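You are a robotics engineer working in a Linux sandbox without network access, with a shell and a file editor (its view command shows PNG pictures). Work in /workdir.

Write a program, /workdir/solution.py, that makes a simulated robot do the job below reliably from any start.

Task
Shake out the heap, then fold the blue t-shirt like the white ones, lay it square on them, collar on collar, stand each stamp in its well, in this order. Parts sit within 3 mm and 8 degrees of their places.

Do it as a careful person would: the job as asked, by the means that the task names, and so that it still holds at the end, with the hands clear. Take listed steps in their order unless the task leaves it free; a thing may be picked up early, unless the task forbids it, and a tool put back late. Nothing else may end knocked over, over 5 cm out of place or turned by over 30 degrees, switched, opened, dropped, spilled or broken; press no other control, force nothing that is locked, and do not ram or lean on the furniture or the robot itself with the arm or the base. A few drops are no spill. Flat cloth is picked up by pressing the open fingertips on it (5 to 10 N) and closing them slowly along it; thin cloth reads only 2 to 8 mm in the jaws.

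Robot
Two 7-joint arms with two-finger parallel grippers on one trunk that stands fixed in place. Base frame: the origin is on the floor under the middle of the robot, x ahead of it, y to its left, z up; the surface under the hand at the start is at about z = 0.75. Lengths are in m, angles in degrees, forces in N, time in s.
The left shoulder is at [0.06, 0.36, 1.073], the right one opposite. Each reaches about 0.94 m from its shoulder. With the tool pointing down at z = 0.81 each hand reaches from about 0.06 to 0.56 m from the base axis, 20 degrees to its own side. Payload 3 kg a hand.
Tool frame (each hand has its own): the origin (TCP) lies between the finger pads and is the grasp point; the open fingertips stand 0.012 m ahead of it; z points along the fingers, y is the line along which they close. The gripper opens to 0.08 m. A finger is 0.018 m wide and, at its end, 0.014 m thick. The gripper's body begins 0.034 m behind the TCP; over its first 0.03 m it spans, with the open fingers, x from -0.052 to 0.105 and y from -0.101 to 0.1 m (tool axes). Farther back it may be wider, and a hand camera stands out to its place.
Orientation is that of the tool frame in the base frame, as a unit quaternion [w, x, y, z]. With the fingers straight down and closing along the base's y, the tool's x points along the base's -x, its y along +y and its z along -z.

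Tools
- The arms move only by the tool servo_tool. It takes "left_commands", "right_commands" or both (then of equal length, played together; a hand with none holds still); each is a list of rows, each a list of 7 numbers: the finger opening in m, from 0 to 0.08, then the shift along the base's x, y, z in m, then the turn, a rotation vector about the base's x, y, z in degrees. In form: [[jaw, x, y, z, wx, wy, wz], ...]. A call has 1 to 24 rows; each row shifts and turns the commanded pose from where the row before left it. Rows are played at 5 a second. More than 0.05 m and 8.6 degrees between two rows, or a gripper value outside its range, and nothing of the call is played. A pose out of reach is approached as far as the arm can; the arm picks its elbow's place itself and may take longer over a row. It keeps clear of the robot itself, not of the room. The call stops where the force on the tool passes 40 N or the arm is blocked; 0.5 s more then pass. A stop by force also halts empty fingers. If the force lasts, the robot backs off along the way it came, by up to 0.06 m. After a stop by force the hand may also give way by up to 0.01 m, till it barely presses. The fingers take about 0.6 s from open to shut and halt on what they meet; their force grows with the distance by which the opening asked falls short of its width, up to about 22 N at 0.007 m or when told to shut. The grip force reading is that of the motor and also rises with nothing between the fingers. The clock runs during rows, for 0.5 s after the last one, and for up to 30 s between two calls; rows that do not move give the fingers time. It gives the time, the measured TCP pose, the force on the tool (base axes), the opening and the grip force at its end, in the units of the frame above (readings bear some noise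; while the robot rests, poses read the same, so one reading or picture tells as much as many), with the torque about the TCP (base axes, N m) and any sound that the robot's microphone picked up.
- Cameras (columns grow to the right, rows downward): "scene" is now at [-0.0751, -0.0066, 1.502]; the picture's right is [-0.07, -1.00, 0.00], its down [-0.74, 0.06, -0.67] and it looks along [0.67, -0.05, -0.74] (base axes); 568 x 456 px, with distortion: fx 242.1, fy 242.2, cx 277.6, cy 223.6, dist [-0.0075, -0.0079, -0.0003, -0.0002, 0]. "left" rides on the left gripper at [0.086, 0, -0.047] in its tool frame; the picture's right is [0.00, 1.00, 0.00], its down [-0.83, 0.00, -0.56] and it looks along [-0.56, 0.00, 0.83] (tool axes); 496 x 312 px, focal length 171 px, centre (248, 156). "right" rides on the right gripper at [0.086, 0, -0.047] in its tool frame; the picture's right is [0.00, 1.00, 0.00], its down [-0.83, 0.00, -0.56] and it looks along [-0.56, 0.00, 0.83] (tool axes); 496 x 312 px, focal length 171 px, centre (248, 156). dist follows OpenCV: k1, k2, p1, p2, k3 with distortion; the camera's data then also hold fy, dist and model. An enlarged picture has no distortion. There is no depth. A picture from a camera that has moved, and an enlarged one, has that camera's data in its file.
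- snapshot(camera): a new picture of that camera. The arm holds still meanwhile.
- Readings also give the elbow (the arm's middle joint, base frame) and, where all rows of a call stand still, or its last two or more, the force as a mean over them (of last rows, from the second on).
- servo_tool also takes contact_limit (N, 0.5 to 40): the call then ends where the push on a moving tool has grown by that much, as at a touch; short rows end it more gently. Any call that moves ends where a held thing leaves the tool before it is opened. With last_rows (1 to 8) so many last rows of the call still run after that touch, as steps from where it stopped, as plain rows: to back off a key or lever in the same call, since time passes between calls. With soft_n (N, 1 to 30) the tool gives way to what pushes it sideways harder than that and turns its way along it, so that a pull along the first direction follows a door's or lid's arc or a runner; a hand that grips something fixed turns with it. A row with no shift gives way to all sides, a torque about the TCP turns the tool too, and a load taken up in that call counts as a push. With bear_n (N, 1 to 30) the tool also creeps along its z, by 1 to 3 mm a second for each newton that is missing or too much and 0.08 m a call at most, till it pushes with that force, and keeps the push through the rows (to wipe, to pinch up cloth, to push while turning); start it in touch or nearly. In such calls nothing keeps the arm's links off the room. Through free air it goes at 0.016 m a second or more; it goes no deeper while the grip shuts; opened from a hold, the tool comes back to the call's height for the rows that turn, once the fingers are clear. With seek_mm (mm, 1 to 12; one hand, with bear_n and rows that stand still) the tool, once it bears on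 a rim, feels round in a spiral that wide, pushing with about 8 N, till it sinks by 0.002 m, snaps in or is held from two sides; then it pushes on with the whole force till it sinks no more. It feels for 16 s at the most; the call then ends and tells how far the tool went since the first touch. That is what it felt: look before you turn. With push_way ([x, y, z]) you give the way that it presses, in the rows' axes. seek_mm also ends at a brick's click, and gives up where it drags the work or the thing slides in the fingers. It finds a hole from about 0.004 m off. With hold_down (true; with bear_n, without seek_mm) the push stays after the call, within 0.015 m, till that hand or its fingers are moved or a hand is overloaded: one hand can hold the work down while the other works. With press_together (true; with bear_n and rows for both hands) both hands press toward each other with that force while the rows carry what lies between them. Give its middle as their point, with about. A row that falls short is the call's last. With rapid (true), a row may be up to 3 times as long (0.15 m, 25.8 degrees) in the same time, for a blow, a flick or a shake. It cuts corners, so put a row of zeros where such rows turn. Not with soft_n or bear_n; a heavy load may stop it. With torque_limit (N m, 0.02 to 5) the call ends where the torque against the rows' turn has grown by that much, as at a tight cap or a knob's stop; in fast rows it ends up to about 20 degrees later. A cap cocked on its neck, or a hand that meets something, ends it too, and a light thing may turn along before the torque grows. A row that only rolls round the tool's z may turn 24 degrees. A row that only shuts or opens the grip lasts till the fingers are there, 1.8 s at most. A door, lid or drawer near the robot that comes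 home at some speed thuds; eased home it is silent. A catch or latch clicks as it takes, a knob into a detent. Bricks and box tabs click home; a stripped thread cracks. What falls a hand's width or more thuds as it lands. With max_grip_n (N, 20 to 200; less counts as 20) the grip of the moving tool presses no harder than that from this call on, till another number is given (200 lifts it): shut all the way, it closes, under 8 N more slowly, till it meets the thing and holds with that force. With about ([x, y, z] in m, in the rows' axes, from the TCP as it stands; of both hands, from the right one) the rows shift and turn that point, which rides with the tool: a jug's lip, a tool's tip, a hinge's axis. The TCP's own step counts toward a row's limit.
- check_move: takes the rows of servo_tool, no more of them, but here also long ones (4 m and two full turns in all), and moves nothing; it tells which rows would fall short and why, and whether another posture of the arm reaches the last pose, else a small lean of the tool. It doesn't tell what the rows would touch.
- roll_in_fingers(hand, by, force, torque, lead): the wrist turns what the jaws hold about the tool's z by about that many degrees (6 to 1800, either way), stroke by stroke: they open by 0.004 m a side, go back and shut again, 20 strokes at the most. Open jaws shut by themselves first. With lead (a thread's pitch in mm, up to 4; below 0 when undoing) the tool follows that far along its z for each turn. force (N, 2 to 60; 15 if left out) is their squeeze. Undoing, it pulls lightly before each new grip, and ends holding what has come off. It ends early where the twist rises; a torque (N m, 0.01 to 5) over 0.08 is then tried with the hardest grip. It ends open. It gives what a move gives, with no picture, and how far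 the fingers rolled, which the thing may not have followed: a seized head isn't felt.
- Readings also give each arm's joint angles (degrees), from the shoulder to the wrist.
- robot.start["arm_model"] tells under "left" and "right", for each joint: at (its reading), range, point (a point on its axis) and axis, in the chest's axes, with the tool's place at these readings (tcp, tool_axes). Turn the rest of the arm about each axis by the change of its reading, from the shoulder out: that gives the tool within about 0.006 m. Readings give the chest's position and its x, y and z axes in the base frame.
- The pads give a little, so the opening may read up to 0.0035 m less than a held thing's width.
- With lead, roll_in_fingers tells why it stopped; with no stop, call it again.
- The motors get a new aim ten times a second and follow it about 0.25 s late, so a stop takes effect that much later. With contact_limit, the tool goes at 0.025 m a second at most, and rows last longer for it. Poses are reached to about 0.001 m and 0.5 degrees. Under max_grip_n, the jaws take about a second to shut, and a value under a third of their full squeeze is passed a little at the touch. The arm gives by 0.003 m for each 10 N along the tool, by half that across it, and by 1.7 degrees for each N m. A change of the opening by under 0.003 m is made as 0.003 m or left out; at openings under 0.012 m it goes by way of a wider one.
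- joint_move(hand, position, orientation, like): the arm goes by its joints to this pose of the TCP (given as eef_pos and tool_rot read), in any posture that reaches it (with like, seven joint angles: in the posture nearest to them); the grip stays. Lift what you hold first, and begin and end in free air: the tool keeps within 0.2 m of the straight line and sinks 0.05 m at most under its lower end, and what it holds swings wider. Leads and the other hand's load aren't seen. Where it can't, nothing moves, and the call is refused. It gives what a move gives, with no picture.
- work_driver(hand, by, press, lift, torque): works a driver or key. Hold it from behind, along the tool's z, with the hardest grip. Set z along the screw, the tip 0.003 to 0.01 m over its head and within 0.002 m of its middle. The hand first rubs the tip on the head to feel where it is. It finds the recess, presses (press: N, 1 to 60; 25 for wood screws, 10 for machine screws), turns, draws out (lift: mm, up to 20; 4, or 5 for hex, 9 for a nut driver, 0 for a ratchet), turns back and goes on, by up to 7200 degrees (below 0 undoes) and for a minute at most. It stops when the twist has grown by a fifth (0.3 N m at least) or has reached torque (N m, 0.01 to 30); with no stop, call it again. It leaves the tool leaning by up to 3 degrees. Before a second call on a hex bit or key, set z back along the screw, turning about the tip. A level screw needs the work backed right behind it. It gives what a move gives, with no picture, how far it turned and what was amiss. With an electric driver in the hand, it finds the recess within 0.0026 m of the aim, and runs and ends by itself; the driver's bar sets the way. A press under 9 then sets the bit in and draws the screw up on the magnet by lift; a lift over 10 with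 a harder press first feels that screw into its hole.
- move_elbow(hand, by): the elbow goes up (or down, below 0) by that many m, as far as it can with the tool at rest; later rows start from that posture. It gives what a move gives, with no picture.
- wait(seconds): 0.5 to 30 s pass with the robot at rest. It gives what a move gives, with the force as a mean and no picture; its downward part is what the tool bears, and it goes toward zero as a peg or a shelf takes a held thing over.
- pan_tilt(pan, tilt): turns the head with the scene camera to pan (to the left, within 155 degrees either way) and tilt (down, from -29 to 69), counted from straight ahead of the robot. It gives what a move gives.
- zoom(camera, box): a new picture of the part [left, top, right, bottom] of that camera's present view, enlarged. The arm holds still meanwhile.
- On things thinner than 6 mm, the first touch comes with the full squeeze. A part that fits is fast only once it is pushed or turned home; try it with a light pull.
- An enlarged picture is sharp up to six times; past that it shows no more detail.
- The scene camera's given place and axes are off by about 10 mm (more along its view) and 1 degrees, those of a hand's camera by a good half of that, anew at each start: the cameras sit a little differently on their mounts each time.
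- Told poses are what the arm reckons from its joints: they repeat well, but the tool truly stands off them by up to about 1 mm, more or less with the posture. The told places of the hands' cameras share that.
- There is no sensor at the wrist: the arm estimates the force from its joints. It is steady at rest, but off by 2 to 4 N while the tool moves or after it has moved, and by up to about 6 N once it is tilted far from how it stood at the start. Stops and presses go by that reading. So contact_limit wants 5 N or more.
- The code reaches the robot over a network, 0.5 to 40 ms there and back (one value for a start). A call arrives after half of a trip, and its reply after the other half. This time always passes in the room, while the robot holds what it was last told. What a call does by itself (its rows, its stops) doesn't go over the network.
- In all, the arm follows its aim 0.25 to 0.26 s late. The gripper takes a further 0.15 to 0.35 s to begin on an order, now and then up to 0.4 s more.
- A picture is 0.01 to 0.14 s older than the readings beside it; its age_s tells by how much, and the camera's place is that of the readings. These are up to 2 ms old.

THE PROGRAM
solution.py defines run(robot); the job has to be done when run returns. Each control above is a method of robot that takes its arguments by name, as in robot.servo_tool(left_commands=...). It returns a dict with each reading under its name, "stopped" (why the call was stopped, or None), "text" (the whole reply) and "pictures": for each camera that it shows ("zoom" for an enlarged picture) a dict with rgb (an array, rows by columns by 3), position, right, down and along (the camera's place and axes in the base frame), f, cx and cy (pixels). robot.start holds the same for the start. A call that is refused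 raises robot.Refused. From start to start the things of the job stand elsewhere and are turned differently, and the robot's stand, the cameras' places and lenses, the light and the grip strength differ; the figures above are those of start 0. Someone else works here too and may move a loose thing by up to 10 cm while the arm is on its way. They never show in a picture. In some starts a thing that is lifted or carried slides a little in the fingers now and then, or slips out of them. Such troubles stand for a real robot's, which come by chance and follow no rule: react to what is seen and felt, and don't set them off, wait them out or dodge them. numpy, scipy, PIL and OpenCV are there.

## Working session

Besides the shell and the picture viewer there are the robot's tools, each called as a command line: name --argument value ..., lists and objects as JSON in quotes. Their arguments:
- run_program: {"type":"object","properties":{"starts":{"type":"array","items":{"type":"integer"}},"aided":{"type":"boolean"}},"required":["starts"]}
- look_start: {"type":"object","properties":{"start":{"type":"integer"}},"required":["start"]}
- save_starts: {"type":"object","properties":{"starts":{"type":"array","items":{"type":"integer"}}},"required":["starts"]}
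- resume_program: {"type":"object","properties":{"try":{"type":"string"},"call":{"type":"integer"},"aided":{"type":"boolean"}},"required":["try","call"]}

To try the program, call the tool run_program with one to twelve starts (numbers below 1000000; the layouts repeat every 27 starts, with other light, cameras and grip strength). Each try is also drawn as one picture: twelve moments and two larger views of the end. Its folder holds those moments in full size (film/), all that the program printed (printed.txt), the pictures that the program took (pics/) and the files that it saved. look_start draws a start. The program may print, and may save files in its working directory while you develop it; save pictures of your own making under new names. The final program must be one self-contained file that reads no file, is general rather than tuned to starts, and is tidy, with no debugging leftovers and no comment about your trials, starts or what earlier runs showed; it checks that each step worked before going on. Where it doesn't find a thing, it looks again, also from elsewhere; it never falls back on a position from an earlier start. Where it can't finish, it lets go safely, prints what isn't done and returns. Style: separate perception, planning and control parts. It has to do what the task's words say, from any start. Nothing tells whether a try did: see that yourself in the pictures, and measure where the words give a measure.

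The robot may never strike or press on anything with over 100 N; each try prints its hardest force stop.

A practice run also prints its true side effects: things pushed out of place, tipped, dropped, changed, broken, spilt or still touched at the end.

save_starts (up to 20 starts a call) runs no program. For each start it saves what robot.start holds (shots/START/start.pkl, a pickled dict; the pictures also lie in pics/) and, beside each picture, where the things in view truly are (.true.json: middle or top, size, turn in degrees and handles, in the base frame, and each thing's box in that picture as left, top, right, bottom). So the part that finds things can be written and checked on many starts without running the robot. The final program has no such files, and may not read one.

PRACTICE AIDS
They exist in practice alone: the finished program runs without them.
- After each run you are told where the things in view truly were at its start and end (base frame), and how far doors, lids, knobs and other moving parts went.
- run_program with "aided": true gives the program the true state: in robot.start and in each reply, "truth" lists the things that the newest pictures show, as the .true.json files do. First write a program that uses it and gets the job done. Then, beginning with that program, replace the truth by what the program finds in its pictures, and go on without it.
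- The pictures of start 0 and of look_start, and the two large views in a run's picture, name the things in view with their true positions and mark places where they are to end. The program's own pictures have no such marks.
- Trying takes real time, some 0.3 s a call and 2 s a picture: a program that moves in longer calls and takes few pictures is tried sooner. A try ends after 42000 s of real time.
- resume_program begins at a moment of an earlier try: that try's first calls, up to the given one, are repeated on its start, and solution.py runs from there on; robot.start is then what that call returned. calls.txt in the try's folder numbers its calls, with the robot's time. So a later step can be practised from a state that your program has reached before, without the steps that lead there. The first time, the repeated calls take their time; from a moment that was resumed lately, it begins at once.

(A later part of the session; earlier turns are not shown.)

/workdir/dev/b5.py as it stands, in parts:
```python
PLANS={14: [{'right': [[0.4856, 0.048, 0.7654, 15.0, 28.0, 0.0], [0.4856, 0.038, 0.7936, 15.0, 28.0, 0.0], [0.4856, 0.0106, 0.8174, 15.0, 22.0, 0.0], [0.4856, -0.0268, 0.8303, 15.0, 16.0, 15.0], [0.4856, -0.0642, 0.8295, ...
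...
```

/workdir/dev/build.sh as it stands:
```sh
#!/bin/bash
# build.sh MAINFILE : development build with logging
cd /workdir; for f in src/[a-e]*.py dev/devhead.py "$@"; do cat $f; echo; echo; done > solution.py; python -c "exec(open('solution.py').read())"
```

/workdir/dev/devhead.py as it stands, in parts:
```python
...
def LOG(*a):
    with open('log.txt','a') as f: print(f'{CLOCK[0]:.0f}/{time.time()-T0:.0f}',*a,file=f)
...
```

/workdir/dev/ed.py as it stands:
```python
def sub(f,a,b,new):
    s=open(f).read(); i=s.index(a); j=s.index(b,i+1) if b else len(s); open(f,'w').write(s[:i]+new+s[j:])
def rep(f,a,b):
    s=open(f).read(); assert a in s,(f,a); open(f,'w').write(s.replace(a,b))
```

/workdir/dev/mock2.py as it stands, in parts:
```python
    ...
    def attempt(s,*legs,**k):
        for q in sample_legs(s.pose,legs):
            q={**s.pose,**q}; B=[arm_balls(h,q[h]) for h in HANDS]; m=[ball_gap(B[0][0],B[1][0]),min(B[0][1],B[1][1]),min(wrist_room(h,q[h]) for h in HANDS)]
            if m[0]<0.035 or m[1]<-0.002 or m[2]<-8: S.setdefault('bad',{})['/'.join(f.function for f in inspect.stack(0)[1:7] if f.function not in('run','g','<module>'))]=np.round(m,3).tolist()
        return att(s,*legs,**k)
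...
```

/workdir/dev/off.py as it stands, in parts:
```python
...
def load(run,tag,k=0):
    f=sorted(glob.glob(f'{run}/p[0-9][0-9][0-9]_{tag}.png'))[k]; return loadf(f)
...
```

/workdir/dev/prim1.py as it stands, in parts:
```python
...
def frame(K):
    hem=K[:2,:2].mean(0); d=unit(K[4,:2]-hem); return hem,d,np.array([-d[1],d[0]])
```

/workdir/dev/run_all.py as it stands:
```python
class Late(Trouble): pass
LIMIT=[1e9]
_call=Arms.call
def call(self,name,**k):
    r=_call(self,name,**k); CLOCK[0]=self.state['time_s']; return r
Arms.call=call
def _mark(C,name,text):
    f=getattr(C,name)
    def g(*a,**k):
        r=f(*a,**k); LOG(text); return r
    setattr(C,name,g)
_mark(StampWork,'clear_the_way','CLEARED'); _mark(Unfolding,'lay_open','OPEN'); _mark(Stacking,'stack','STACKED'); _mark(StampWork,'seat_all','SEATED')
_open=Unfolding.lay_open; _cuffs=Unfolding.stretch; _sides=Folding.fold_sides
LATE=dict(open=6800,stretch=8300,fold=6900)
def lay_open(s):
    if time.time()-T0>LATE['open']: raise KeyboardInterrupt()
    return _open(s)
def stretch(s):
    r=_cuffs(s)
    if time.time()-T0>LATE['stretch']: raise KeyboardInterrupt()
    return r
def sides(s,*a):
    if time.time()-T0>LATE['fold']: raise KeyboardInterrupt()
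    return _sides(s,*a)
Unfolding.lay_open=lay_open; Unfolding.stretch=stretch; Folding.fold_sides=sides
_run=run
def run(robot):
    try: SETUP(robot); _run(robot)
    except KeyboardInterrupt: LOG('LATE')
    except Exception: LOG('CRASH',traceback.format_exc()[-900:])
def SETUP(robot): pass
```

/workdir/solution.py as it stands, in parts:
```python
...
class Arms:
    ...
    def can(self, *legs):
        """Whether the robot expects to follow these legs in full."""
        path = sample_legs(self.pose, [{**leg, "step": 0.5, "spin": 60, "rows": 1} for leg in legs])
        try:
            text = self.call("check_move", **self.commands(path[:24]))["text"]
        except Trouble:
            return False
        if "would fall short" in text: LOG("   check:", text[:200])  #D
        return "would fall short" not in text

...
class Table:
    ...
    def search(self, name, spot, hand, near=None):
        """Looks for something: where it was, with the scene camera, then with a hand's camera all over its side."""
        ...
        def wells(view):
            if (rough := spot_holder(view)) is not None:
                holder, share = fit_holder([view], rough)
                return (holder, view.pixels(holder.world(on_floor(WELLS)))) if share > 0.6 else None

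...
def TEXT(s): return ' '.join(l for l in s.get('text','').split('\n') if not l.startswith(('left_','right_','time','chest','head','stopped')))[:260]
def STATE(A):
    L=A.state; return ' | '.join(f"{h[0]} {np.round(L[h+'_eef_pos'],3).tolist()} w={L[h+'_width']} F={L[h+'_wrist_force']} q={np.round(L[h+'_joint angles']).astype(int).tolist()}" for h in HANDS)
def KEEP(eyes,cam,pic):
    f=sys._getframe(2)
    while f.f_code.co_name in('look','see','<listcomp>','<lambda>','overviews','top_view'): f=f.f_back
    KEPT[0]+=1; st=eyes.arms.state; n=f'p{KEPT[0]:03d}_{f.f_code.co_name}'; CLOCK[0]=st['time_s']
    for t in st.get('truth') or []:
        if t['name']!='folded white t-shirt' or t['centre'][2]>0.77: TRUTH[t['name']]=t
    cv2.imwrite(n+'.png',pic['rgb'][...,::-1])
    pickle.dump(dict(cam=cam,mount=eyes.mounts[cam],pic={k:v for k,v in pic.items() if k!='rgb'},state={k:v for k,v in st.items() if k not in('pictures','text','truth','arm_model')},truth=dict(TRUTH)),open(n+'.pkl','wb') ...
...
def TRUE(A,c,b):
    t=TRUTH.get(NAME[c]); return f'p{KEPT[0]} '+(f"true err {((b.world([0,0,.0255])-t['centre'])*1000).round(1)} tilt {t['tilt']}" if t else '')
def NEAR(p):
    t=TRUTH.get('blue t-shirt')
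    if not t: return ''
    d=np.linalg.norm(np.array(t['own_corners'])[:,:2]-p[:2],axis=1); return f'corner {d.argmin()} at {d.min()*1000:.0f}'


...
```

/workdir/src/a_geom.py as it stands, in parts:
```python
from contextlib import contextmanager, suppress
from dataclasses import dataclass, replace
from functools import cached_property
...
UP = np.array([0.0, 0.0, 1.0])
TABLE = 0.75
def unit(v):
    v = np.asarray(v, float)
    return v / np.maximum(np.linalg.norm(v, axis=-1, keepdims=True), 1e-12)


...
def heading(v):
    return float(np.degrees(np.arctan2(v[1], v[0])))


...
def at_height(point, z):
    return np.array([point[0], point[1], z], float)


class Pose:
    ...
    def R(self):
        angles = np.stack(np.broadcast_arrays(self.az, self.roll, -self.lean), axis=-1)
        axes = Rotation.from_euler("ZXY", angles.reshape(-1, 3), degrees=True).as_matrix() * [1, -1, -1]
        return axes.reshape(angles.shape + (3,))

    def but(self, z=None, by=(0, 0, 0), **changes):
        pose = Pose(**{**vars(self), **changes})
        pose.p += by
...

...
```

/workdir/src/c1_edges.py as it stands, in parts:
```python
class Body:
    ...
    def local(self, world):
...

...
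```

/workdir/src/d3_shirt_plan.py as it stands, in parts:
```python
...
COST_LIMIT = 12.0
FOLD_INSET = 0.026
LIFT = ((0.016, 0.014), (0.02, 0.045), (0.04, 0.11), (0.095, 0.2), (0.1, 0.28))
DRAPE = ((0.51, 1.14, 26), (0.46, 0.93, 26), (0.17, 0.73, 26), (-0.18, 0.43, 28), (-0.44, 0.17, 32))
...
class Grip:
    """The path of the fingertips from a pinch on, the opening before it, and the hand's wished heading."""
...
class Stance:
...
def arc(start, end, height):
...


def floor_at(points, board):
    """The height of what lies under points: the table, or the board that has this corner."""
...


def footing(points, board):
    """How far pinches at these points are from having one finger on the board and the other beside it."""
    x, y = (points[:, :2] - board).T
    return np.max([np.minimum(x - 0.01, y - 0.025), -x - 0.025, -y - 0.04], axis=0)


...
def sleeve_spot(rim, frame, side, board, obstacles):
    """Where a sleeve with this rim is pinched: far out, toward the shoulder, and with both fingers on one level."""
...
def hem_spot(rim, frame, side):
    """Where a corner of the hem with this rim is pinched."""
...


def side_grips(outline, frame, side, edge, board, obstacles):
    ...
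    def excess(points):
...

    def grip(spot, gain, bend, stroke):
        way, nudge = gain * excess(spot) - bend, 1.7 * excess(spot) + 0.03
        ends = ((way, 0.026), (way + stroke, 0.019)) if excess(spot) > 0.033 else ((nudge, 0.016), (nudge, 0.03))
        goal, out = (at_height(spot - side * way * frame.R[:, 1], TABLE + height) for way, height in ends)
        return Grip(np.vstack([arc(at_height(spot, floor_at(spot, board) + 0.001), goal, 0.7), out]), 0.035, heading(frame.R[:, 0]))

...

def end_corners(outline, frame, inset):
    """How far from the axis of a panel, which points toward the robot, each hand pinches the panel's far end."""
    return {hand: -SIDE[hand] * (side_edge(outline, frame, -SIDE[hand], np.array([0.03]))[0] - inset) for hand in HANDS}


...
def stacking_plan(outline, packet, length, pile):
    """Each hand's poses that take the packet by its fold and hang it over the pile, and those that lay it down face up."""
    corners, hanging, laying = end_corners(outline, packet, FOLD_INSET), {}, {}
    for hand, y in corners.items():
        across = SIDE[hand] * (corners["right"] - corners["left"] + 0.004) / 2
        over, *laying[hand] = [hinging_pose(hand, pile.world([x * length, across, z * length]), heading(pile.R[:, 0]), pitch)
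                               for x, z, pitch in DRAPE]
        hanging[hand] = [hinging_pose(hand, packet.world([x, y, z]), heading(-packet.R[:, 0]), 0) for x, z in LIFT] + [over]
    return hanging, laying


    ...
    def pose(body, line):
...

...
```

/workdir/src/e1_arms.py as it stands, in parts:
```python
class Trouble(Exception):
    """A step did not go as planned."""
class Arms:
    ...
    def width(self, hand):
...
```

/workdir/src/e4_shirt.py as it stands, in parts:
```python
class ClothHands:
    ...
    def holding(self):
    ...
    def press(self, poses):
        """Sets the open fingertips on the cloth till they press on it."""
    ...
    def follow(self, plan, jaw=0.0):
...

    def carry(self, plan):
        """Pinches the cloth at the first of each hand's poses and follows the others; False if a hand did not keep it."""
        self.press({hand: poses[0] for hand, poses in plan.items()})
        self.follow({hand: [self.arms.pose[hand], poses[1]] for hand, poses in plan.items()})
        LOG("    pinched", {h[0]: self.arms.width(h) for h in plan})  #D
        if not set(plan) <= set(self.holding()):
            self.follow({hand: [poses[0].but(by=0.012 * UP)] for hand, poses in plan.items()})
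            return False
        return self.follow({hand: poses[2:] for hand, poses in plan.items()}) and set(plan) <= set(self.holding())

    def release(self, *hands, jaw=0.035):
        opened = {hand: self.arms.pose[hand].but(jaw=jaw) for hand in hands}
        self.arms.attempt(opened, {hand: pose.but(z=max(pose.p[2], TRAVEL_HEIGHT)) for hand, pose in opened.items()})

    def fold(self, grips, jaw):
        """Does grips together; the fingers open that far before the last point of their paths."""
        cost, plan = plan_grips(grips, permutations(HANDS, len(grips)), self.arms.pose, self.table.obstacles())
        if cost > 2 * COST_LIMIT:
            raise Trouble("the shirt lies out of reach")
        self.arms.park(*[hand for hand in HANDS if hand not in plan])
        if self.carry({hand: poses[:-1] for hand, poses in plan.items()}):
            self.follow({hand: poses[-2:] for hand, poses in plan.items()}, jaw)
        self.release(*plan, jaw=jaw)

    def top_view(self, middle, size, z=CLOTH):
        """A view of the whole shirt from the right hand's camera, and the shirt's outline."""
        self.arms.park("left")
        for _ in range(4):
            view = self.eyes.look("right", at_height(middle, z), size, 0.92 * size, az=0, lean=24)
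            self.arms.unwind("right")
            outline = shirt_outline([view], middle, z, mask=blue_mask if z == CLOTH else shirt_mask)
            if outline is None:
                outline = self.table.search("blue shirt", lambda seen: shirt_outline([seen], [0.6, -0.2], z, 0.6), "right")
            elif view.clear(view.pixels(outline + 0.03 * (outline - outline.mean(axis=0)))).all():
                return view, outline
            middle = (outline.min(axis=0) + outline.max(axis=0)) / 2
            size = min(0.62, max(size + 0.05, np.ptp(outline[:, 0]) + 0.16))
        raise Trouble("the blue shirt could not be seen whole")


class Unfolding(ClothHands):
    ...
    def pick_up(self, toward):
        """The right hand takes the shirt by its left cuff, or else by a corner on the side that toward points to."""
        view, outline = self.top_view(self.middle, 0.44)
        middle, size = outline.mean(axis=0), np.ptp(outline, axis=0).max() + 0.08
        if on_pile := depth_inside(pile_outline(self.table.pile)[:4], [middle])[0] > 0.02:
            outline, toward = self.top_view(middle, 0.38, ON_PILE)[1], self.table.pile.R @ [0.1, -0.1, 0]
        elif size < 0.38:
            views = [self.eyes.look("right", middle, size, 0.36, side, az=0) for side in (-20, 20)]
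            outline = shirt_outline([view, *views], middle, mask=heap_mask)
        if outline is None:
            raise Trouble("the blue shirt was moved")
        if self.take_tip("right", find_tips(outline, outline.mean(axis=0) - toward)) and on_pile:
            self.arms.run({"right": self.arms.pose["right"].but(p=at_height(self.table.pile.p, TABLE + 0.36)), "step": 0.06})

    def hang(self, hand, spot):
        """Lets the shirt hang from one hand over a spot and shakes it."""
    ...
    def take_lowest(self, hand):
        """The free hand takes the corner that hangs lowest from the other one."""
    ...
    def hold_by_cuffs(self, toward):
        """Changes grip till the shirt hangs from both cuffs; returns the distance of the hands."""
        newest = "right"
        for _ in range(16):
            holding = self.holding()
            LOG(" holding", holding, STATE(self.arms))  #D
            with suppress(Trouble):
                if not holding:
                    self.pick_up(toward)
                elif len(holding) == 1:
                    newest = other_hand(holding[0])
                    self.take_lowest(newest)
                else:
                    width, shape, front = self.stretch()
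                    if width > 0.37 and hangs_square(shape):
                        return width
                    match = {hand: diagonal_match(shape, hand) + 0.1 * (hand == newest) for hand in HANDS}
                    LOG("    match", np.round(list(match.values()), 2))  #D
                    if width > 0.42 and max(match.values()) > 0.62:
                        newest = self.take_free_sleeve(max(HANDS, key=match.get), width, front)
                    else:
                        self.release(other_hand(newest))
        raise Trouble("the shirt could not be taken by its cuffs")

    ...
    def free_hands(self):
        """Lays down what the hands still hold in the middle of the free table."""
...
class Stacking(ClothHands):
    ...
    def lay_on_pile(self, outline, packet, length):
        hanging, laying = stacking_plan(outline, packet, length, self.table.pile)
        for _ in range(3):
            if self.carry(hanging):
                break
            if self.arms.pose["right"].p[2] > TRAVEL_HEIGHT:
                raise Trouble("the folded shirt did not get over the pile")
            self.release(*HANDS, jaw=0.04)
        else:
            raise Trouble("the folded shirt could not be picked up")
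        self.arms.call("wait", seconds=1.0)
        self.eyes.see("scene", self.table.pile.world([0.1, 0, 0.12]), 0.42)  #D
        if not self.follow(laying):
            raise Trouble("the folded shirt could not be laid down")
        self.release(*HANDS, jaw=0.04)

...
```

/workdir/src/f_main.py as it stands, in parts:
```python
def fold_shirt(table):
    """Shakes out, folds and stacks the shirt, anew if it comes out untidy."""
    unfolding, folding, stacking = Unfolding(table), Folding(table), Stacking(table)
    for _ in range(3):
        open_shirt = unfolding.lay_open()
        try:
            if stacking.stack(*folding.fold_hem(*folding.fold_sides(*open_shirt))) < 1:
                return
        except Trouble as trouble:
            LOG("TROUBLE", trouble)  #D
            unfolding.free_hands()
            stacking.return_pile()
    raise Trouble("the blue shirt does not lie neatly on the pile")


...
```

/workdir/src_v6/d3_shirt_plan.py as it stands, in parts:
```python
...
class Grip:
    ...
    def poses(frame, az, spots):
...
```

```bash
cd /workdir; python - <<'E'
exec(open('dev/ed.py').read())
f='src/d3_shirt_plan.py'
rep(f,'''    return np.max([np.minimum(x - 0.01, y - 0.025), -x - 0.025, -y - 0.04], axis=0)''','''    return np.maximum(np.minimum(x - 0.008, y - 0.025), -y - 0.04)''')
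sub(f,'    def grip(spot, gain','def end_corners','''    def grip(spot, bend, stroke, slack):
        way, nudge = 2 * (excess(spot) - bend), 1.7 * excess(spot) + 0.03
        ends = ((way, 0.026), (way + stroke, 0.019)) if way > nudge / 3 else ((nudge, 0.016), (nudge, 0.03))
        goal, out = (at_height(spot - side * way * frame.R[:, 1], TABLE + height) for way, height in ends)
        path = np.vstack([arc(at_height(spot, floor_at(spot, board) + 0.001), goal, 0.7), out])
        return Grip(path, 0.035, heading(frame.R[:, 0]), slack)

    loose = outline[(excess(outline) > 0.018) & (outline[:, 0] > edge + 0.008)]
    stations, grips = frame.local(loose)[:, 0], []
    if len(rim := loose[stations > 0.22]):
        grips.append(grip(sleeve_spot(rim, frame, side, board, obstacles), 0.024, 0.05, 60))
    if len(rim := loose[stations < 0.15]):
        grips.append(grip(hem_spot(rim, frame, side), 0.023, 0.035, 20))
    return grips


''')
rep('src/a_geom.py','import dataclass, replace','import dataclass')
rep(f,'FOLD_INSET = 0.026\nLIFT = ((0.016, 0.014), (0.02, 0.045), (0.04, 0.11), (0.095, 0.2), (0.1, 0.28))','FOLD_INSET = 0.027\nLIFT = ((0.016, 0.014, 0), (0.02, 0.045, 0), (0.04, 0.11, 0), (0.095, 0.2, 0), (0.1, 0.28, 0))')
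rep(f,'heading(-packet.R[:, 0]), 0) for x, z in LIFT] + [over]','heading(-packet.R[:, 0]), pitch) for x, z, pitch in LIFT] + [over]')
f='src/e4_shirt.py'
sub(f,'    def carry(self, plan)','    def release(self','''    def pinch_again(self, plan, pressed):
        """Lets go of thin pinches and takes them anew, nearer to the cloth's edge."""
        outward = {hand: 0.008 * unit(at_height(poses[0].p - poses[2].p, 0)) for hand, poses in plan.items()}
        low = {hand: pressed[hand].but(by=outward[hand]) for hand in plan}
        self.follow({hand: [pressed[hand].but(by=0.012 * UP)] for hand in plan})
        self.arms.attempt({**{hand: pose.but(by=0.012 * UP) for hand, pose in low.items()}, "rows": 4}, {**low, "step": 0.005})
        self.follow({hand: [low[hand], poses[1]] for hand, poses in plan.items()})
        LOG("    again", {h[0]: self.arms.width(h) for h in plan})  #D

    def carry(self, plan, thickness=0.0):
        """Pinches the cloth at the first of each hand's poses and follows the others; False if a hand did not keep it."""
        self.press({hand: poses[0] for hand, poses in plan.items()})
        pressed = dict(self.arms.pose)
        self.follow({hand: [pressed[hand], poses[1]] for hand, poses in plan.items()})
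        LOG("    pinched", {h[0]: self.arms.width(h) for h in plan})  #D
        if thickness and (thin := {hand: poses for hand, poses in plan.items() if self.arms.width(hand) < thickness}):
            self.pinch_again(thin, pressed)
        if not set(plan) <= set(self.holding()):
            self.follow({hand: [poses[0].but(by=0.012 * UP)] for hand, poses in plan.items()})
            return False
        return self.follow({hand: poses[2:] for hand, poses in plan.items()}) and set(plan) <= set(self.holding())

''')
rep(f,'if self.carry({hand: poses[:-1] for hand, poses in plan.items()}):','if self.carry({hand: poses[:-1] for hand, poses in plan.items()}, 0.0025):')
rep(f,'if self.carry(hanging):','if self.carry(hanging, 0.004):')
rep(f,'''"""The right hand takes the shirt by its left cuff, or else by a corner on the side that toward points to."""''','''"""The right hand takes the shirt by its left cuff, or else by a corner on the side that toward points to.

        Returns whether the shirt lay on the pile."""''')
rep(f,'''TABLE + 0.36)), "step": 0.06})
''','''TABLE + 0.36)), "step": 0.06})
        return on_pile
''')
rep(f,'''        if outline is None:
            raise Trouble("the shirt does not trail on the table")
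        return''','''        if outline is None:
            self.free_hands()
            return False
        return''')
rep(f,'''        newest = "right"
''','''        newest, by_fold = "right", False
''')
rep(f,'''                    self.pick_up(toward)
''','''                    by_fold = self.pick_up(toward)
''')
rep(f,'''                    self.take_lowest(newest)
''','''                    if self.take_lowest(newest) and by_fold:
                        self.release(holding[0])
                        by_fold = False
''')
E
cat dev/mock2.py; cat > dev/var.py <<'E'
STARTS=@STARTS@
def SETUP(robot):
    global LIFT
    s=min(STARTS,key=lambda k:np.linalg.norm(np.subtract(STARTS[k][0],robot.start['left_eef_pos'])))
    if STARTS[s][1]: LIFT=tuple((x,z,-6 if z<.05 else 0) for x,z,_ in LIFT)
    LOG('variant',s,STARTS[s][1])
E
```

```text
import sys,os,pickle,json,time,numpy as np,cv2,inspect
sys.path.insert(0,'/workdir/dev'); from mock import Mock; from layouts import layout
src=open('/workdir/solution.py').read(); os.makedirs('/tmp/mock',exist_ok=True); os.chdir('/tmp/mock')
for sid in map(int,sys.argv[1:]):
    os.system('rm -f /tmp/mock/*'); G={}; exec(compile(src,'/workdir/solution.py','exec'),G); globals().update({k:v for k,v in G.items() if not k.startswith('__')})
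    CUFF_GRIP,HEM_GRIP=np.array([[0.325,0.214],[0.017,0.143]]); b,h,p,sh=layout(sid); o=np.array(b['centre'][:2])-[0.576,0.126]; S=dict(n={},worst=[9,9,999])
    class M(Mock):
        def cam(s,c):
            pic=dict(s.start['pictures'][c])
            if c!='scene':
                w,x,y,z=s.s[c+'_tool_rot']; R=Rotation.from_quat([x,y,z,w]).as_matrix(); A=R@CAMERA_AXES
                pic.update(position=s.s[c+'_eef_pos']+R@CAMERA_IN_TOOL,right=A[:,0],down=A[:,1],along=A[:,2])
            return pic
        def snapshot(s,camera): return dict(s.s,pictures={camera:s.cam(camera)})
        def check_move(s,**k): return dict(text='ok')
        def move_elbow(s,**k): return dict(s.s)
        def servo_tool(s,contact_limit=None,**k):
            if contact_limit==5.5:
                n=S['n']['taut']=S['n'].get('taut',0)+1; w=(0.51 if n==1 else 0.45)-(s.s['left_eef_pos'][1]-s.s['right_eef_pos'][1])
                return dict(Mock.servo_tool(s,[[0,0,w/8,0,0,0,0]]*4,[[0,0,-w/8,0,0,0,0]]*4),stopped='touch')
            return dict(Mock.servo_tool(s,**k),stopped=None)
        def zoom(s,camera,box):
            pic=s.cam(camera); H,W=pic['rgb'].shape[:2]; assert 0<=box[0]<box[2]<=W and 0<=box[1]<box[3]<=H; k=W/(box[2]-box[0])
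            pic.update(f=pic['f']*k,cx=(pic['cx']-box[0])*k,cy=(pic['cy']-box[1])*k,rgb=np.full((H,W,3),(215,185,100),np.uint8)); v=View(pic,camera)
            F={f.function:f.frame.f_locals for f in inspect.stack(0)}; SS=np.array([[0.0, 0.16], [0.275, 0.152], [0.25, 0.2], [0.33, 0.236], [0.39, 0.16], [0.425, 0.06]]); SHIRT=np.vstack([SS,[[0.41,0.0]],SS[::-1]*[1,-1]]); T=np.c_[SHIRT,np.zeros(13)]; T=outline_points(T,0.004)[0]; P=None
            L,R=np.array(s.s['left_eef_pos']),np.array(s.s['right_eef_pos'])
            def held(a,b):
                z=(T[:,:2]@[1,1j]-(a+b)/2)*abs(b-a)/(b-a); return z.real[:,None],np.maximum(z.imag*np.sign(z.imag.mean()),0)[:,None]
            if 'pick_up' in F:
                c=np.array(sh['own_corners'][2]); m=np.array(sh['centre'])
                if 'put' in S: c=S['put']; m=c+[0.1,-0.06,0]
                c[2]=m[2]=0.755; P=np.vstack([m+np.c_[ring(20,0.07,phase=heading(c-m))[3:-2],np.zeros(15)],c+0.02*unit(c-m)])
            elif 'take_lowest' in F: l=F['take_lowest']; e=unit(l['way']); n=np.cross(UP,e); P=l['start']+np.array([0.05*e,0.12*e+0.05*n,0.3*e,0.12*e-0.05*n])
            elif 'stretch' in F: a,d=held(CUFF_GRIP@[1,1j],(HEM_GRIP if S['n']['taut']==1 else CUFF_GRIP)@[1,-1j]); P=(L+R)/2-a*unit(R-L)-d*UP
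            elif 'take_free_sleeve' in F: a,d=held(CUFF_GRIP@[1,1j],HEM_GRIP@[1,-1j]); P=at_height(R+[0,0.24,0],0.755)+a*[0,1,0]-d*[1,0,0]
            elif 'stack' in F or 'return_pile' in F: P=pile_outline(S['pile'])[:4]+0.015*UP
            elif 'hang_by_hem' in F: T[:,0]=np.minimum(T[:,0],0.31); P=-T+F['hang_by_hem']['self'].middle+[0.11,0,0]
            else:
                n=S['n'].get('fold',0)
                if n>=1: T[:,1]=np.minimum(T[:,1],0.09)
                if n>=2: T[:,1]=np.maximum(T[:,1],-0.09)
                if n>=3: T[:,0]=np.maximum(T[:,0],0.21)
                P=S['place'].world(T)
            cv2.fillPoly(pic['rgb'],[np.int32(v.pixels(P))],(100,160,210)); 'inspect' in F and cv2.circle(pic['rgb'],np.int32(v.pixels(P.mean(0))).tolist(),14,(50,200,60),-1); return dict(s.s,pictures={'zoom':pic})
    def survey(t):
        t.arms.park(*HANDS); t.edge=0.375+o[0]; t.board=np.array([0.421,0.031])+o; S['pile']=t.pile=Body(at_height(p['centre'],PILE_TOP),turn(wrap(p['yaw']+90)*UP)); t.holder=Body(at_height(h['centre'],HOLDER_TOP),np.eye(3))
    Table.survey=survey; Table.find_pile=lambda t:setattr(t,'pile',S.setdefault('pile',t.pile)); StampWork.clear_the_way=StampWork.seat_all=lambda s:None
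    def wrapm(C,name,after):
        f=getattr(C,name)
        def g(s,*a,**k):
            r=f(s,*a,**k); after(s,*a); return r
        setattr(C,name,g)
    wrapm(ClothHands,'fold',lambda s,*a:S['n'].update(fold=S['n'].get('fold',0)+1))
    def fp(*a,f=folding_place): S['place']=f(*a); return S['place']
    def pp(pile,side,*a,f=plan_push):
        return f(pile,side,*a)
    wrapm(Stacking,'push_pile',lambda s,*a:S.update(pile=s.table.pile))
    G['folding_place']=fp; G['plan_push']=pp
    att=Arms.attempt
    def attempt(s,*legs,**k):
        for q in sample_legs(s.pose,legs):
            q={**s.pose,**q}; B=[arm_balls(h,q[h]) for h in HANDS]; m=[ball_gap(B[0][0],B[1][0]),min(B[0][1],B[1][1]),min(wrist_room(h,q[h]) for h in HANDS)]
            if m[0]<0.035 or m[1]<-0.002 or m[2]<-8: S.setdefault('bad',{})['/'.join(f.function for f in inspect.stack(0)[1:7] if f.function not in('run','g','<module>'))]=np.round(m,3).tolist()
        return att(s,*legs,**k)
    Arms.attempt=attempt
    m=M(sid); G['run'](m); print(sid,m.s['time_s'],m.calls,open('log.txt').read().count('STACKED'),S.get('bad',''))
```

```bash
cd /workdir; cat > dev/final.py <<'E'
import glob,re,os
os.chdir('/workdir')
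HEAD='''"""Shakes out, folds and stacks the blue t-shirt, then stands the stamps in their wells.

The file has four parts: geometry, perception, planning and control. Lengths are in metres and angles in degrees."""
'''
parts={'b_':'Perception','d1':'Planning','e1':'Control'}; out=HEAD
for f in sorted(glob.glob('src/[a-f]*.py')):
    s=open(f).read()
    s=re.sub(r'except Trouble as trouble:\n( +LOG\("TROUBLE", trouble\)  #D)',r'except Trouble:\n\1',s)
    s=''.join(l for l in s.splitlines(True) if not l.rstrip().endswith('#D')).strip('\n')
    banner=lambda t:f'# {"-"*20} {t} {"-"*20}\n\n'
    if f[4:6]=='a_': s=s.replace('\nHANDS = ','\n'+banner('Geometry')+'HANDS = ',1)
    elif f[4:6] in parts: s=banner(parts[f[4:6]])+s
    out+=s+'\n\n\n'
open('solution.py','w').write(out.rstrip()+'\n'); exec(compile(out,'solution.py','exec'),{})
assert not re.search(r'\b(LOG|KEEP|TRUTH|NEAR|STATE|TEXT|TRUE)\(|truth|open\(.[a-z]+\.',out)
print(len(out.splitlines()),'lines; longest',max(map(len,out.splitlines())))
E
python dev/final.py; python -m pyflakes solution.py 2>&1 | head
python - <<'E'
import pickle,numpy as np
P={s:np.round(pickle.load(open(f'/workdir/shots/{s}/start.pkl','rb'))['left_eef_pos'],4).tolist() for s in range(40)}
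print(P[0],P[27],P[2],P[29])
S={s:(P[s],i%2) for i,s in enumerate((0,3,2,5,4,6,9,14,16,20,25,26))}
t=open('/workdir/dev/var.py').read().replace('@STARTS@',repr(S)); open('/workdir/dev/var.py','w').write(t)
E
sed -i 's/^LATE=.*/LATE=dict(open=7200,stretch=10500,fold=10500)/' dev/run_all.py; bash dev/build.sh src/f_main.py dev/run_all.py dev/var.py; (python dev/mock2.py 0 3 4 5 9 14 16 20 25 26) 2>&1 | cut -c1-300; grep -c CRASH /tmp/mock/log.txt
```

```text
2075 lines; longest 137
python3.13: No module named pyflakes
[0.6162, 0.2257, 1.0711] [0.4817, 0.1961, 1.0501] [0.5642, 0.2811, 1.043] [0.6147, 0.3103, 1.0441]
0 175.5 101 1 {'press/carry/fold/fold_sides': [0.035, 0.109, 38.458]}
3 176.3 101 1 
4 172.5 101 1 
5 173.9 101 1 
9 176.5 101 1 
14 177.1 101 1 {'press/carry/fold/fold_sides': [0.033, 0.256, 56.806], 'press/carry/fold/fold_sides/sides': [0.042, -0.005, 11.18], 'follow/carry/fold/fold_sides/sides': [0.033, 0.005, 22.257], 'travel/push_pile/fetch_pile/stack': [0.858, -0.004, 6.241], 'push_pile/fetch_pile/stack/fold_shirt': [0.8
16 176.7 101 1 {'follow/carry/fold/fold_sides/sides': [0.032, 0.015, 38.116]}
20 175.5 101 1 {'press/carry/fold/fold_sides': [0.035, 0.029, 34.373]}
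25 176.5 101 1 
26 173.7 101 1 {'press/carry/fold/fold_sides': [0.032, 0.101, 42.36]}
0
```

```bash
cd /workdir; cat dev/b5.py | cut -c1-260 | sed 's/^PLANS=.*/PLANS=.../'; ls dev/plans*
```

```text
PLANS=...
def run(robot):
    arms=Arms(robot); part=int(abs(robot.start['left_eef_pos'][0]-0.6162)>0.0005)
    for s in list(PLANS)[part::2]:
      for n,g in enumerate(PLANS[s]):
        try:
            arms.park('left'); arms.travel(right=Pose([.55,-.15,1.15],0,24)); arms.unwind('right')
            plan={k:[Pose(q[:3],*q[3:],0.035) for q in v] for k,v in g.items()}
            arms.travel(**{h:q[0].but(z=TABLE+.12) for h,q in plan.items()})
            legs=[dict(zip(plan,p)) for p in zip(*plan.values())]
            ok=arms.can(*legs)
            done=arms.attempt(*[{h:p.but(z=max(p.p[2],TABLE+.12)) for h,p in l.items()} for l in legs])
            LOG(s,n,ok,done,round(arms.miss({h:arms.pose[h] for h in HANDS}),4),*[np.round(arms.state[h+'_joint angles']).astype(int) for h in HANDS])
        except Exception: LOG(s,n,traceback.format_exc()[-200:])
dev/plans.pkl
dev/plans0.pkl
dev/plans10.pkl
dev/plans14.pkl
dev/plans15.pkl
dev/plans5.pkl
```

```bash
cd /workdir; rm dev/plans*; (python dev/k1.py 0 2 4 5 6 9 & python dev/k1.py 13 14 15 16 20 25 & wait) 2>&1 | sort -n; python - <<'E'
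import pickle,re,numpy as np
A={}
for f in ('dev/plans0.pkl','dev/plans13.pkl'): A.update(pickle.load(open(f,'rb')))
P={s:[{k:[[*np.round(q['p'],4).tolist(),*[round(float(q[n]),1) for n in ('az','lean','roll')]] for q in v] for k,v in g.items()} for g in G] for s,G in A.items()}
t=open('dev/b5.py').read(); open('dev/b5.py','w').write(re.sub(r'^PLANS=.*',lambda m:'PLANS='+repr(P),t,flags=re.M))
E
bash dev/build.sh dev/b5.py
```

```text
 0 e0.37 b 0.03 over -0.009 dy 0.16 1.0(l-17/28 r-2/0) 1.3(l-20/22 r-4/16) 44,37 2.4(l-47/28 r-92/-8) c0.0 spare 0.013 gap 0.041 0
 2 e0.42 b 0.03 over  0.026 dy 0.16 1.5(l-32/28 r-2/8) 2.5(l-50/16 r-4/22) 9,37 2.8(l-32/28 r-77/-8) c0.0 spare 0.016 gap 0.038 0
 4 e0.37 b 0.18 over -0.009 dy 0.24 1.5(l-28/28 r2/8) 1.2(r14/28 l0/0) 31,-71 2.4(l-43/28 r-88/-8) c0.0 spare 0.014 gap 0.043 0
 5 e0.42 b 0.13 over  0.011 dy 0.16 1.4(l-17/28 r-2/8) 3.0(r40/28 l-4/8) 24,37 4.4(l-47/28 r-107/-15) c0.0 spare 0.016 gap 0.038 0
 6 e0.42 b 0.08 over  0.006 dy 0.16 1.6(l-32/28 r-2/8) 5.1(r10/34 l-20/16r) 29,37 2.8(l-47/28 r-92/-15) c0.0 spare 0.017 gap 0.036 0
 9 e0.42 b-0.02 over  0.051 dy 0.16 0.9(l-2/28 r-2/0) 0.8(l-20/22 r-4/8) 9,35 3.7(l-32/28 r-77/-8) c0.3 spare 0.009 gap 0.040 0
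13 e0.37 b 0.08 over -0.009 dy 0.16 0.9(l-17/28 r-2/0) 2.0(r26/28 l-4/8) 44,37 2.6(l-47/28 r-92/-8) c0.0 spare 0.019 gap 0.042 0
14 e0.47 b 0.03 over  0.071 dy 0.16 2.0(l-47/28 r-2/0) 9.3(l-50/22 r-4/16r) 8,33 3.7(l-32/28 r-77/-8) c0.4 spare 0.007 gap 0.037 0
15 e0.32 b 0.13 over -0.024 dy 0.16 0.5(l-2/22 r-2/0) 0.9(r10/28 l-4/0) 59,37 2.8(l-32/28 r-77/-8) c0.0 spare 0.016 gap 0.050 0
16 e0.47 b 0.18 over  0.051 dy 0.24 2.7(l-43/28 r2/8) 3.6(r14/28 l-16/16r) -28,-71 4.5(l-43/28 r-103/-15) c0.0 spare 0.017 gap 0.036 0
20 e0.47 b 0.13 over  0.056 dy 0.16 1.5(l-32/28 r-2/0) 4.2(r26/34 l-4/8r) 9,34 4.4(l-47/28 r-107/-15) c0.0 spare 0.017 gap 0.037 0
25 e0.27 b-0.02 over -0.074 dy 0.16 0.8(l-2/28 r-2/0) 0.4(l-20/16 r-4/0) 109,37 3.0(l-47/28 r-92/-8) c0.0 spare 0.019 gap 0.044 0
```

run_program --starts '[0,1]' --aided true

```text
start 0: the program ran to its end; ended at 325 s after 151 calls; force stops 0; side effects: none; picture: runs/024_start0/film.png
truly, at the start (base frame, m): blue t-shirt middle [0.595, -0.238, 0.782], its own corners (two of the hem, then the upper outer ends) [[0.68, -0.224, 0.752], [0.604, -0.243, 0.751], [0.547, -0.14, 0.751], [0.652, -0.312, 0.751]], the middle of its top edge [0.505, -0.211, 0.752], 20% lying open; stamp holder middle [0.646, 0.126, 0.768], turned -90.0 degrees; round stamp middle [0.434, 0.042, 0.784], turned -55.0 degrees; square stamp middle [0.528, 0.112, 0.784], turned 146.0 degrees; triangular stamp middle [0.465, 0.124, 0.784], turned -115.0 degrees; hexagonal stamp middle [0.544, -0.021, 0.764], turned -147.0 degrees; oval stamp middle [0.44, 0.236, 0.775], turned 153.0 degrees; stamp board middle [0.576, 0.126, 0.754], turned -90.0 degrees; folded white t-shirt middle [0.588, -0.493, 0.781], turned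 -83.0 degrees; folded white t-shirt middle [0.59, -0.497, 0.76], turned -85.0 degrees
truly, at the end (base frame, m): blue t-shirt middle [0.595, -0.238, 0.782], its own corners (two of the hem, then the upper outer ends) [[0.68, -0.224, 0.752], [0.604, -0.243, 0.751], [0.547, -0.14, 0.751], [0.652, -0.312, 0.751]], the middle of its top edge [0.505, -0.211, 0.752], 20% lying open; stamp holder middle [0.646, 0.126, 0.768], turned -90.0 degrees; round stamp middle [0.434, 0.042, 0.784], turned -55.0 degrees; square stamp middle [0.528, 0.112, 0.784], turned 146.0 degrees; triangular stamp middle [0.465, 0.124, 0.784], turned -115.0 degrees; hexagonal stamp middle [0.544, -0.021, 0.764], turned -147.0 degrees; folded white t-shirt middle [0.588, -0.493, 0.781], turned -83.0 degrees; folded white t-shirt middle [0.59, -0.497, 0.76], turned -85.0 degrees; stamp board middle [0.576, 0.126, 0.754], turned -90.0 degrees

start 1: the program ran to its end; ended at 328 s after 149 calls; force stops 0; side effects: none; picture: runs/024_start1/film.png
truly, at the start (base frame, m): blue t-shirt middle [0.545, -0.288, 0.782], its own corners (two of the hem, then the upper outer ends) [[0.63, -0.273, 0.752], [0.554, -0.293, 0.751], [0.497, -0.19, 0.751], [0.602, -0.362, 0.751]], the middle of its top edge [0.456, -0.261, 0.752], 20% lying open; stamp holder middle [0.596, 0.076, 0.768], turned -90.0 degrees; round stamp middle [0.489, -0.039, 0.779], turned 54.0 degrees; square stamp middle [0.361, 0.184, 0.775], turned -132.0 degrees; triangular stamp middle [0.39, -0.008, 0.784], turned 178.0 degrees; hexagonal stamp middle [0.478, 0.103, 0.784], turned -27.0 degrees; oval stamp middle [0.47, 0.184, 0.781], turned -87.0 degrees; stamp board middle [0.526, 0.076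, 0.754], turned -90.0 degrees
truly, at the end (base frame, m): blue t-shirt middle [0.545, -0.289, 0.782], its own corners (two of the hem, then the upper outer ends) [[0.63, -0.273, 0.752], [0.554, -0.293, 0.751], [0.497, -0.19, 0.751], [0.602, -0.362, 0.751]], the middle of its top edge [0.456, -0.261, 0.752], 20% lying open; stamp holder middle [0.596, 0.076, 0.768], turned -90.0 degrees; square stamp middle [0.361, 0.184, 0.775], turned -132.0 degrees; triangular stamp middle [0.39, -0.008, 0.784], turned 178.0 degrees; hexagonal stamp middle [0.478, 0.103, 0.784], turned -27.0 degrees; oval stamp middle [0.47, 0.184, 0.781], turned -87.0 degrees; folded white t-shirt middle [0.541, -0.643, 0.781], turned -63.0 degrees; folded white t-shirt middle [0.543, -0.654, 0.76], turned -66.0 degrees; stamp board middle [0.526, 0.076, 0.754], turned -90.0 degrees
```

```bash
cd /workdir; cat runs/024_start*/log.txt | cut -c1-150 | cut -d' ' -f2- | grep -v "True True 0.00" | head -30; cat runs/024_start*/log.txt | grep -c "True True"
```

```text
   unwind right [ -34.  -28.   54.  131.   21.   45. -171.] [  10.  -16.   14.  131.   -9.   43. -150.] 0.0007
   unwind left [ -83.   35.   70.   94.  -34.   75. -182.] [ -41.   17.   15.   95.   -5.   68. -200.] 0.0005
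   unwind right [ -93.   29.  126.  129.  -45.   55. -126.] [  27.  -16.   -1.  131.  -15.   44. -146.] 0.001
   unwind left [  94.  -44. -101.   92.  -44.   81. -177.] [ -40.   17.   14.   95.   -4.   68. -200.] 0.0004
   unwind left [ -84.   38.   73.   93.  -37.   77. -181.] [ -41.   17.   15.   95.   -5.   69. -200.] 0.0009
   unwind left [ -84.   36.   71.   94.  -35.   76. -182.] [ -41.   17.   15.   95.   -5.   68. -200.] 0.0006
   unwind right [ -96.   27.  128.  129.  -42.   54. -127.] [  25.  -16.    0.  131.  -15.   44. -146.] 0.0006
   unwind left [  93.  -49.  -96.   92.  -49.   84. -175.] [ -40.   17.   14.   95.   -4.   68. -200.] 0.0008
   unwind right [-104.   23.  134.  129.  -37.   51. -130.] [  26.  -16.   -1.  131.  -15.   44. -146.] 0.0007
48
```

```bash
cd /workdir; cat dev/var.py; cat dev/build.sh; cat dev/run_all.py; ls shots | tr '\n' ' '; ls runs | tail -5; wc -l src/*.py
```

```text
STARTS={0: ([0.6162, 0.2257, 1.0711], 0), 3: ([0.5774, 0.1509, 1.0313], 1), 2: ([0.5642, 0.2811, 1.043], 0), 5: ([0.4931, 0.29, 1.0423], 1), 4: ([0.5341, 0.3779, 1.0934], 0), 6: ([0.4824, 0.2489, 1.0767], 1), 9: ([0.6789, 0.1048, 1.0843], 0), 14: ([0.5934, 0.1834, 1.0668], 1), 16: ([0.4945, 0.3606, 1.1024], 0), 20: ([0.4454, 0.3265, 1.0438], 1), 25: ([0.5567, 0.1929, 1.0314], 0), 26: ([0.4954, 0.2329, 1.0387], 1)}
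def SETUP(robot):
    global LIFT
    s=min(STARTS,key=lambda k:np.linalg.norm(np.subtract(STARTS[k][0],robot.start['left_eef_pos'])))
    if STARTS[s][1]: LIFT=tuple((x,z,-6 if z<.05 else 0) for x,z,_ in LIFT)
    LOG('variant',s,STARTS[s][1])
#!/bin/bash
# build.sh MAINFILE : development build with logging
cd /workdir; for f in src/[a-e]*.py dev/devhead.py "$@"; do cat $f; echo; echo; done > solution.py; python -c "exec(open('solution.py').read())"
class Late(Trouble): pass
LIMIT=[1e9]
_call=Arms.call
def call(self,name,**k):
    r=_call(self,name,**k); CLOCK[0]=self.state['time_s']; return r
Arms.call=call
def _mark(C,name,text):
    f=getattr(C,name)
    def g(*a,**k):
        r=f(*a,**k); LOG(text); return r
    setattr(C,name,g)
_mark(StampWork,'clear_the_way','CLEARED'); _mark(Unfolding,'lay_open','OPEN'); _mark(Stacking,'stack','STACKED'); _mark(StampWork,'seat_all','SEATED')
_open=Unfolding.lay_open; _cuffs=Unfolding.stretch; _sides=Folding.fold_sides
LATE=dict(open=7200,stretch=10500,fold=10500)
def lay_open(s):
    if time.time()-T0>LATE['open']: raise KeyboardInterrupt()
    return _open(s)
def stretch(s):
    r=_cuffs(s)
    if time.time()-T0>LATE['stretch']: raise KeyboardInterrupt()
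    return r
def sides(s,*a):
    if time.time()-T0>LATE['fold']: raise KeyboardInterrupt()
    return _sides(s,*a)
Unfolding.lay_open=lay_open; Unfolding.stretch=stretch; Folding.fold_sides=sides
_run=run
def run(robot):
    try: SETUP(robot); _run(robot)
    except KeyboardInterrupt: LOG('LATE')
    except Exception: LOG('CRASH',traceback.format_exc()[-900:])
def SETUP(robot): pass
0 1 10 11 12 13 14 15 16 17 18 19 2 20 21 22 23 24 25 26 27 28 29 3 30 31 32 33 34 35 36 37 38 39 4 5 6 7 8 9 023_start6
023_start8
023_start9
024_start0
024_start1
    84 src/a_geom.py
   115 src/b_view.py
    83 src/c1_edges.py
   237 src/c2_stamps.py
    57 src/c3_table.py
   155 src/c4_shirt.py
   128 src/d1_reach.py
    77 src/d2_stamp_plan.py
   257 src/d3_shirt_plan.py
   178 src/e1_arms.py
   134 src/e2_survey.py
   144 src/e3_stamps.py
   392 src/e4_shirt.py
    34 src/f_main.py
  2075 total
```

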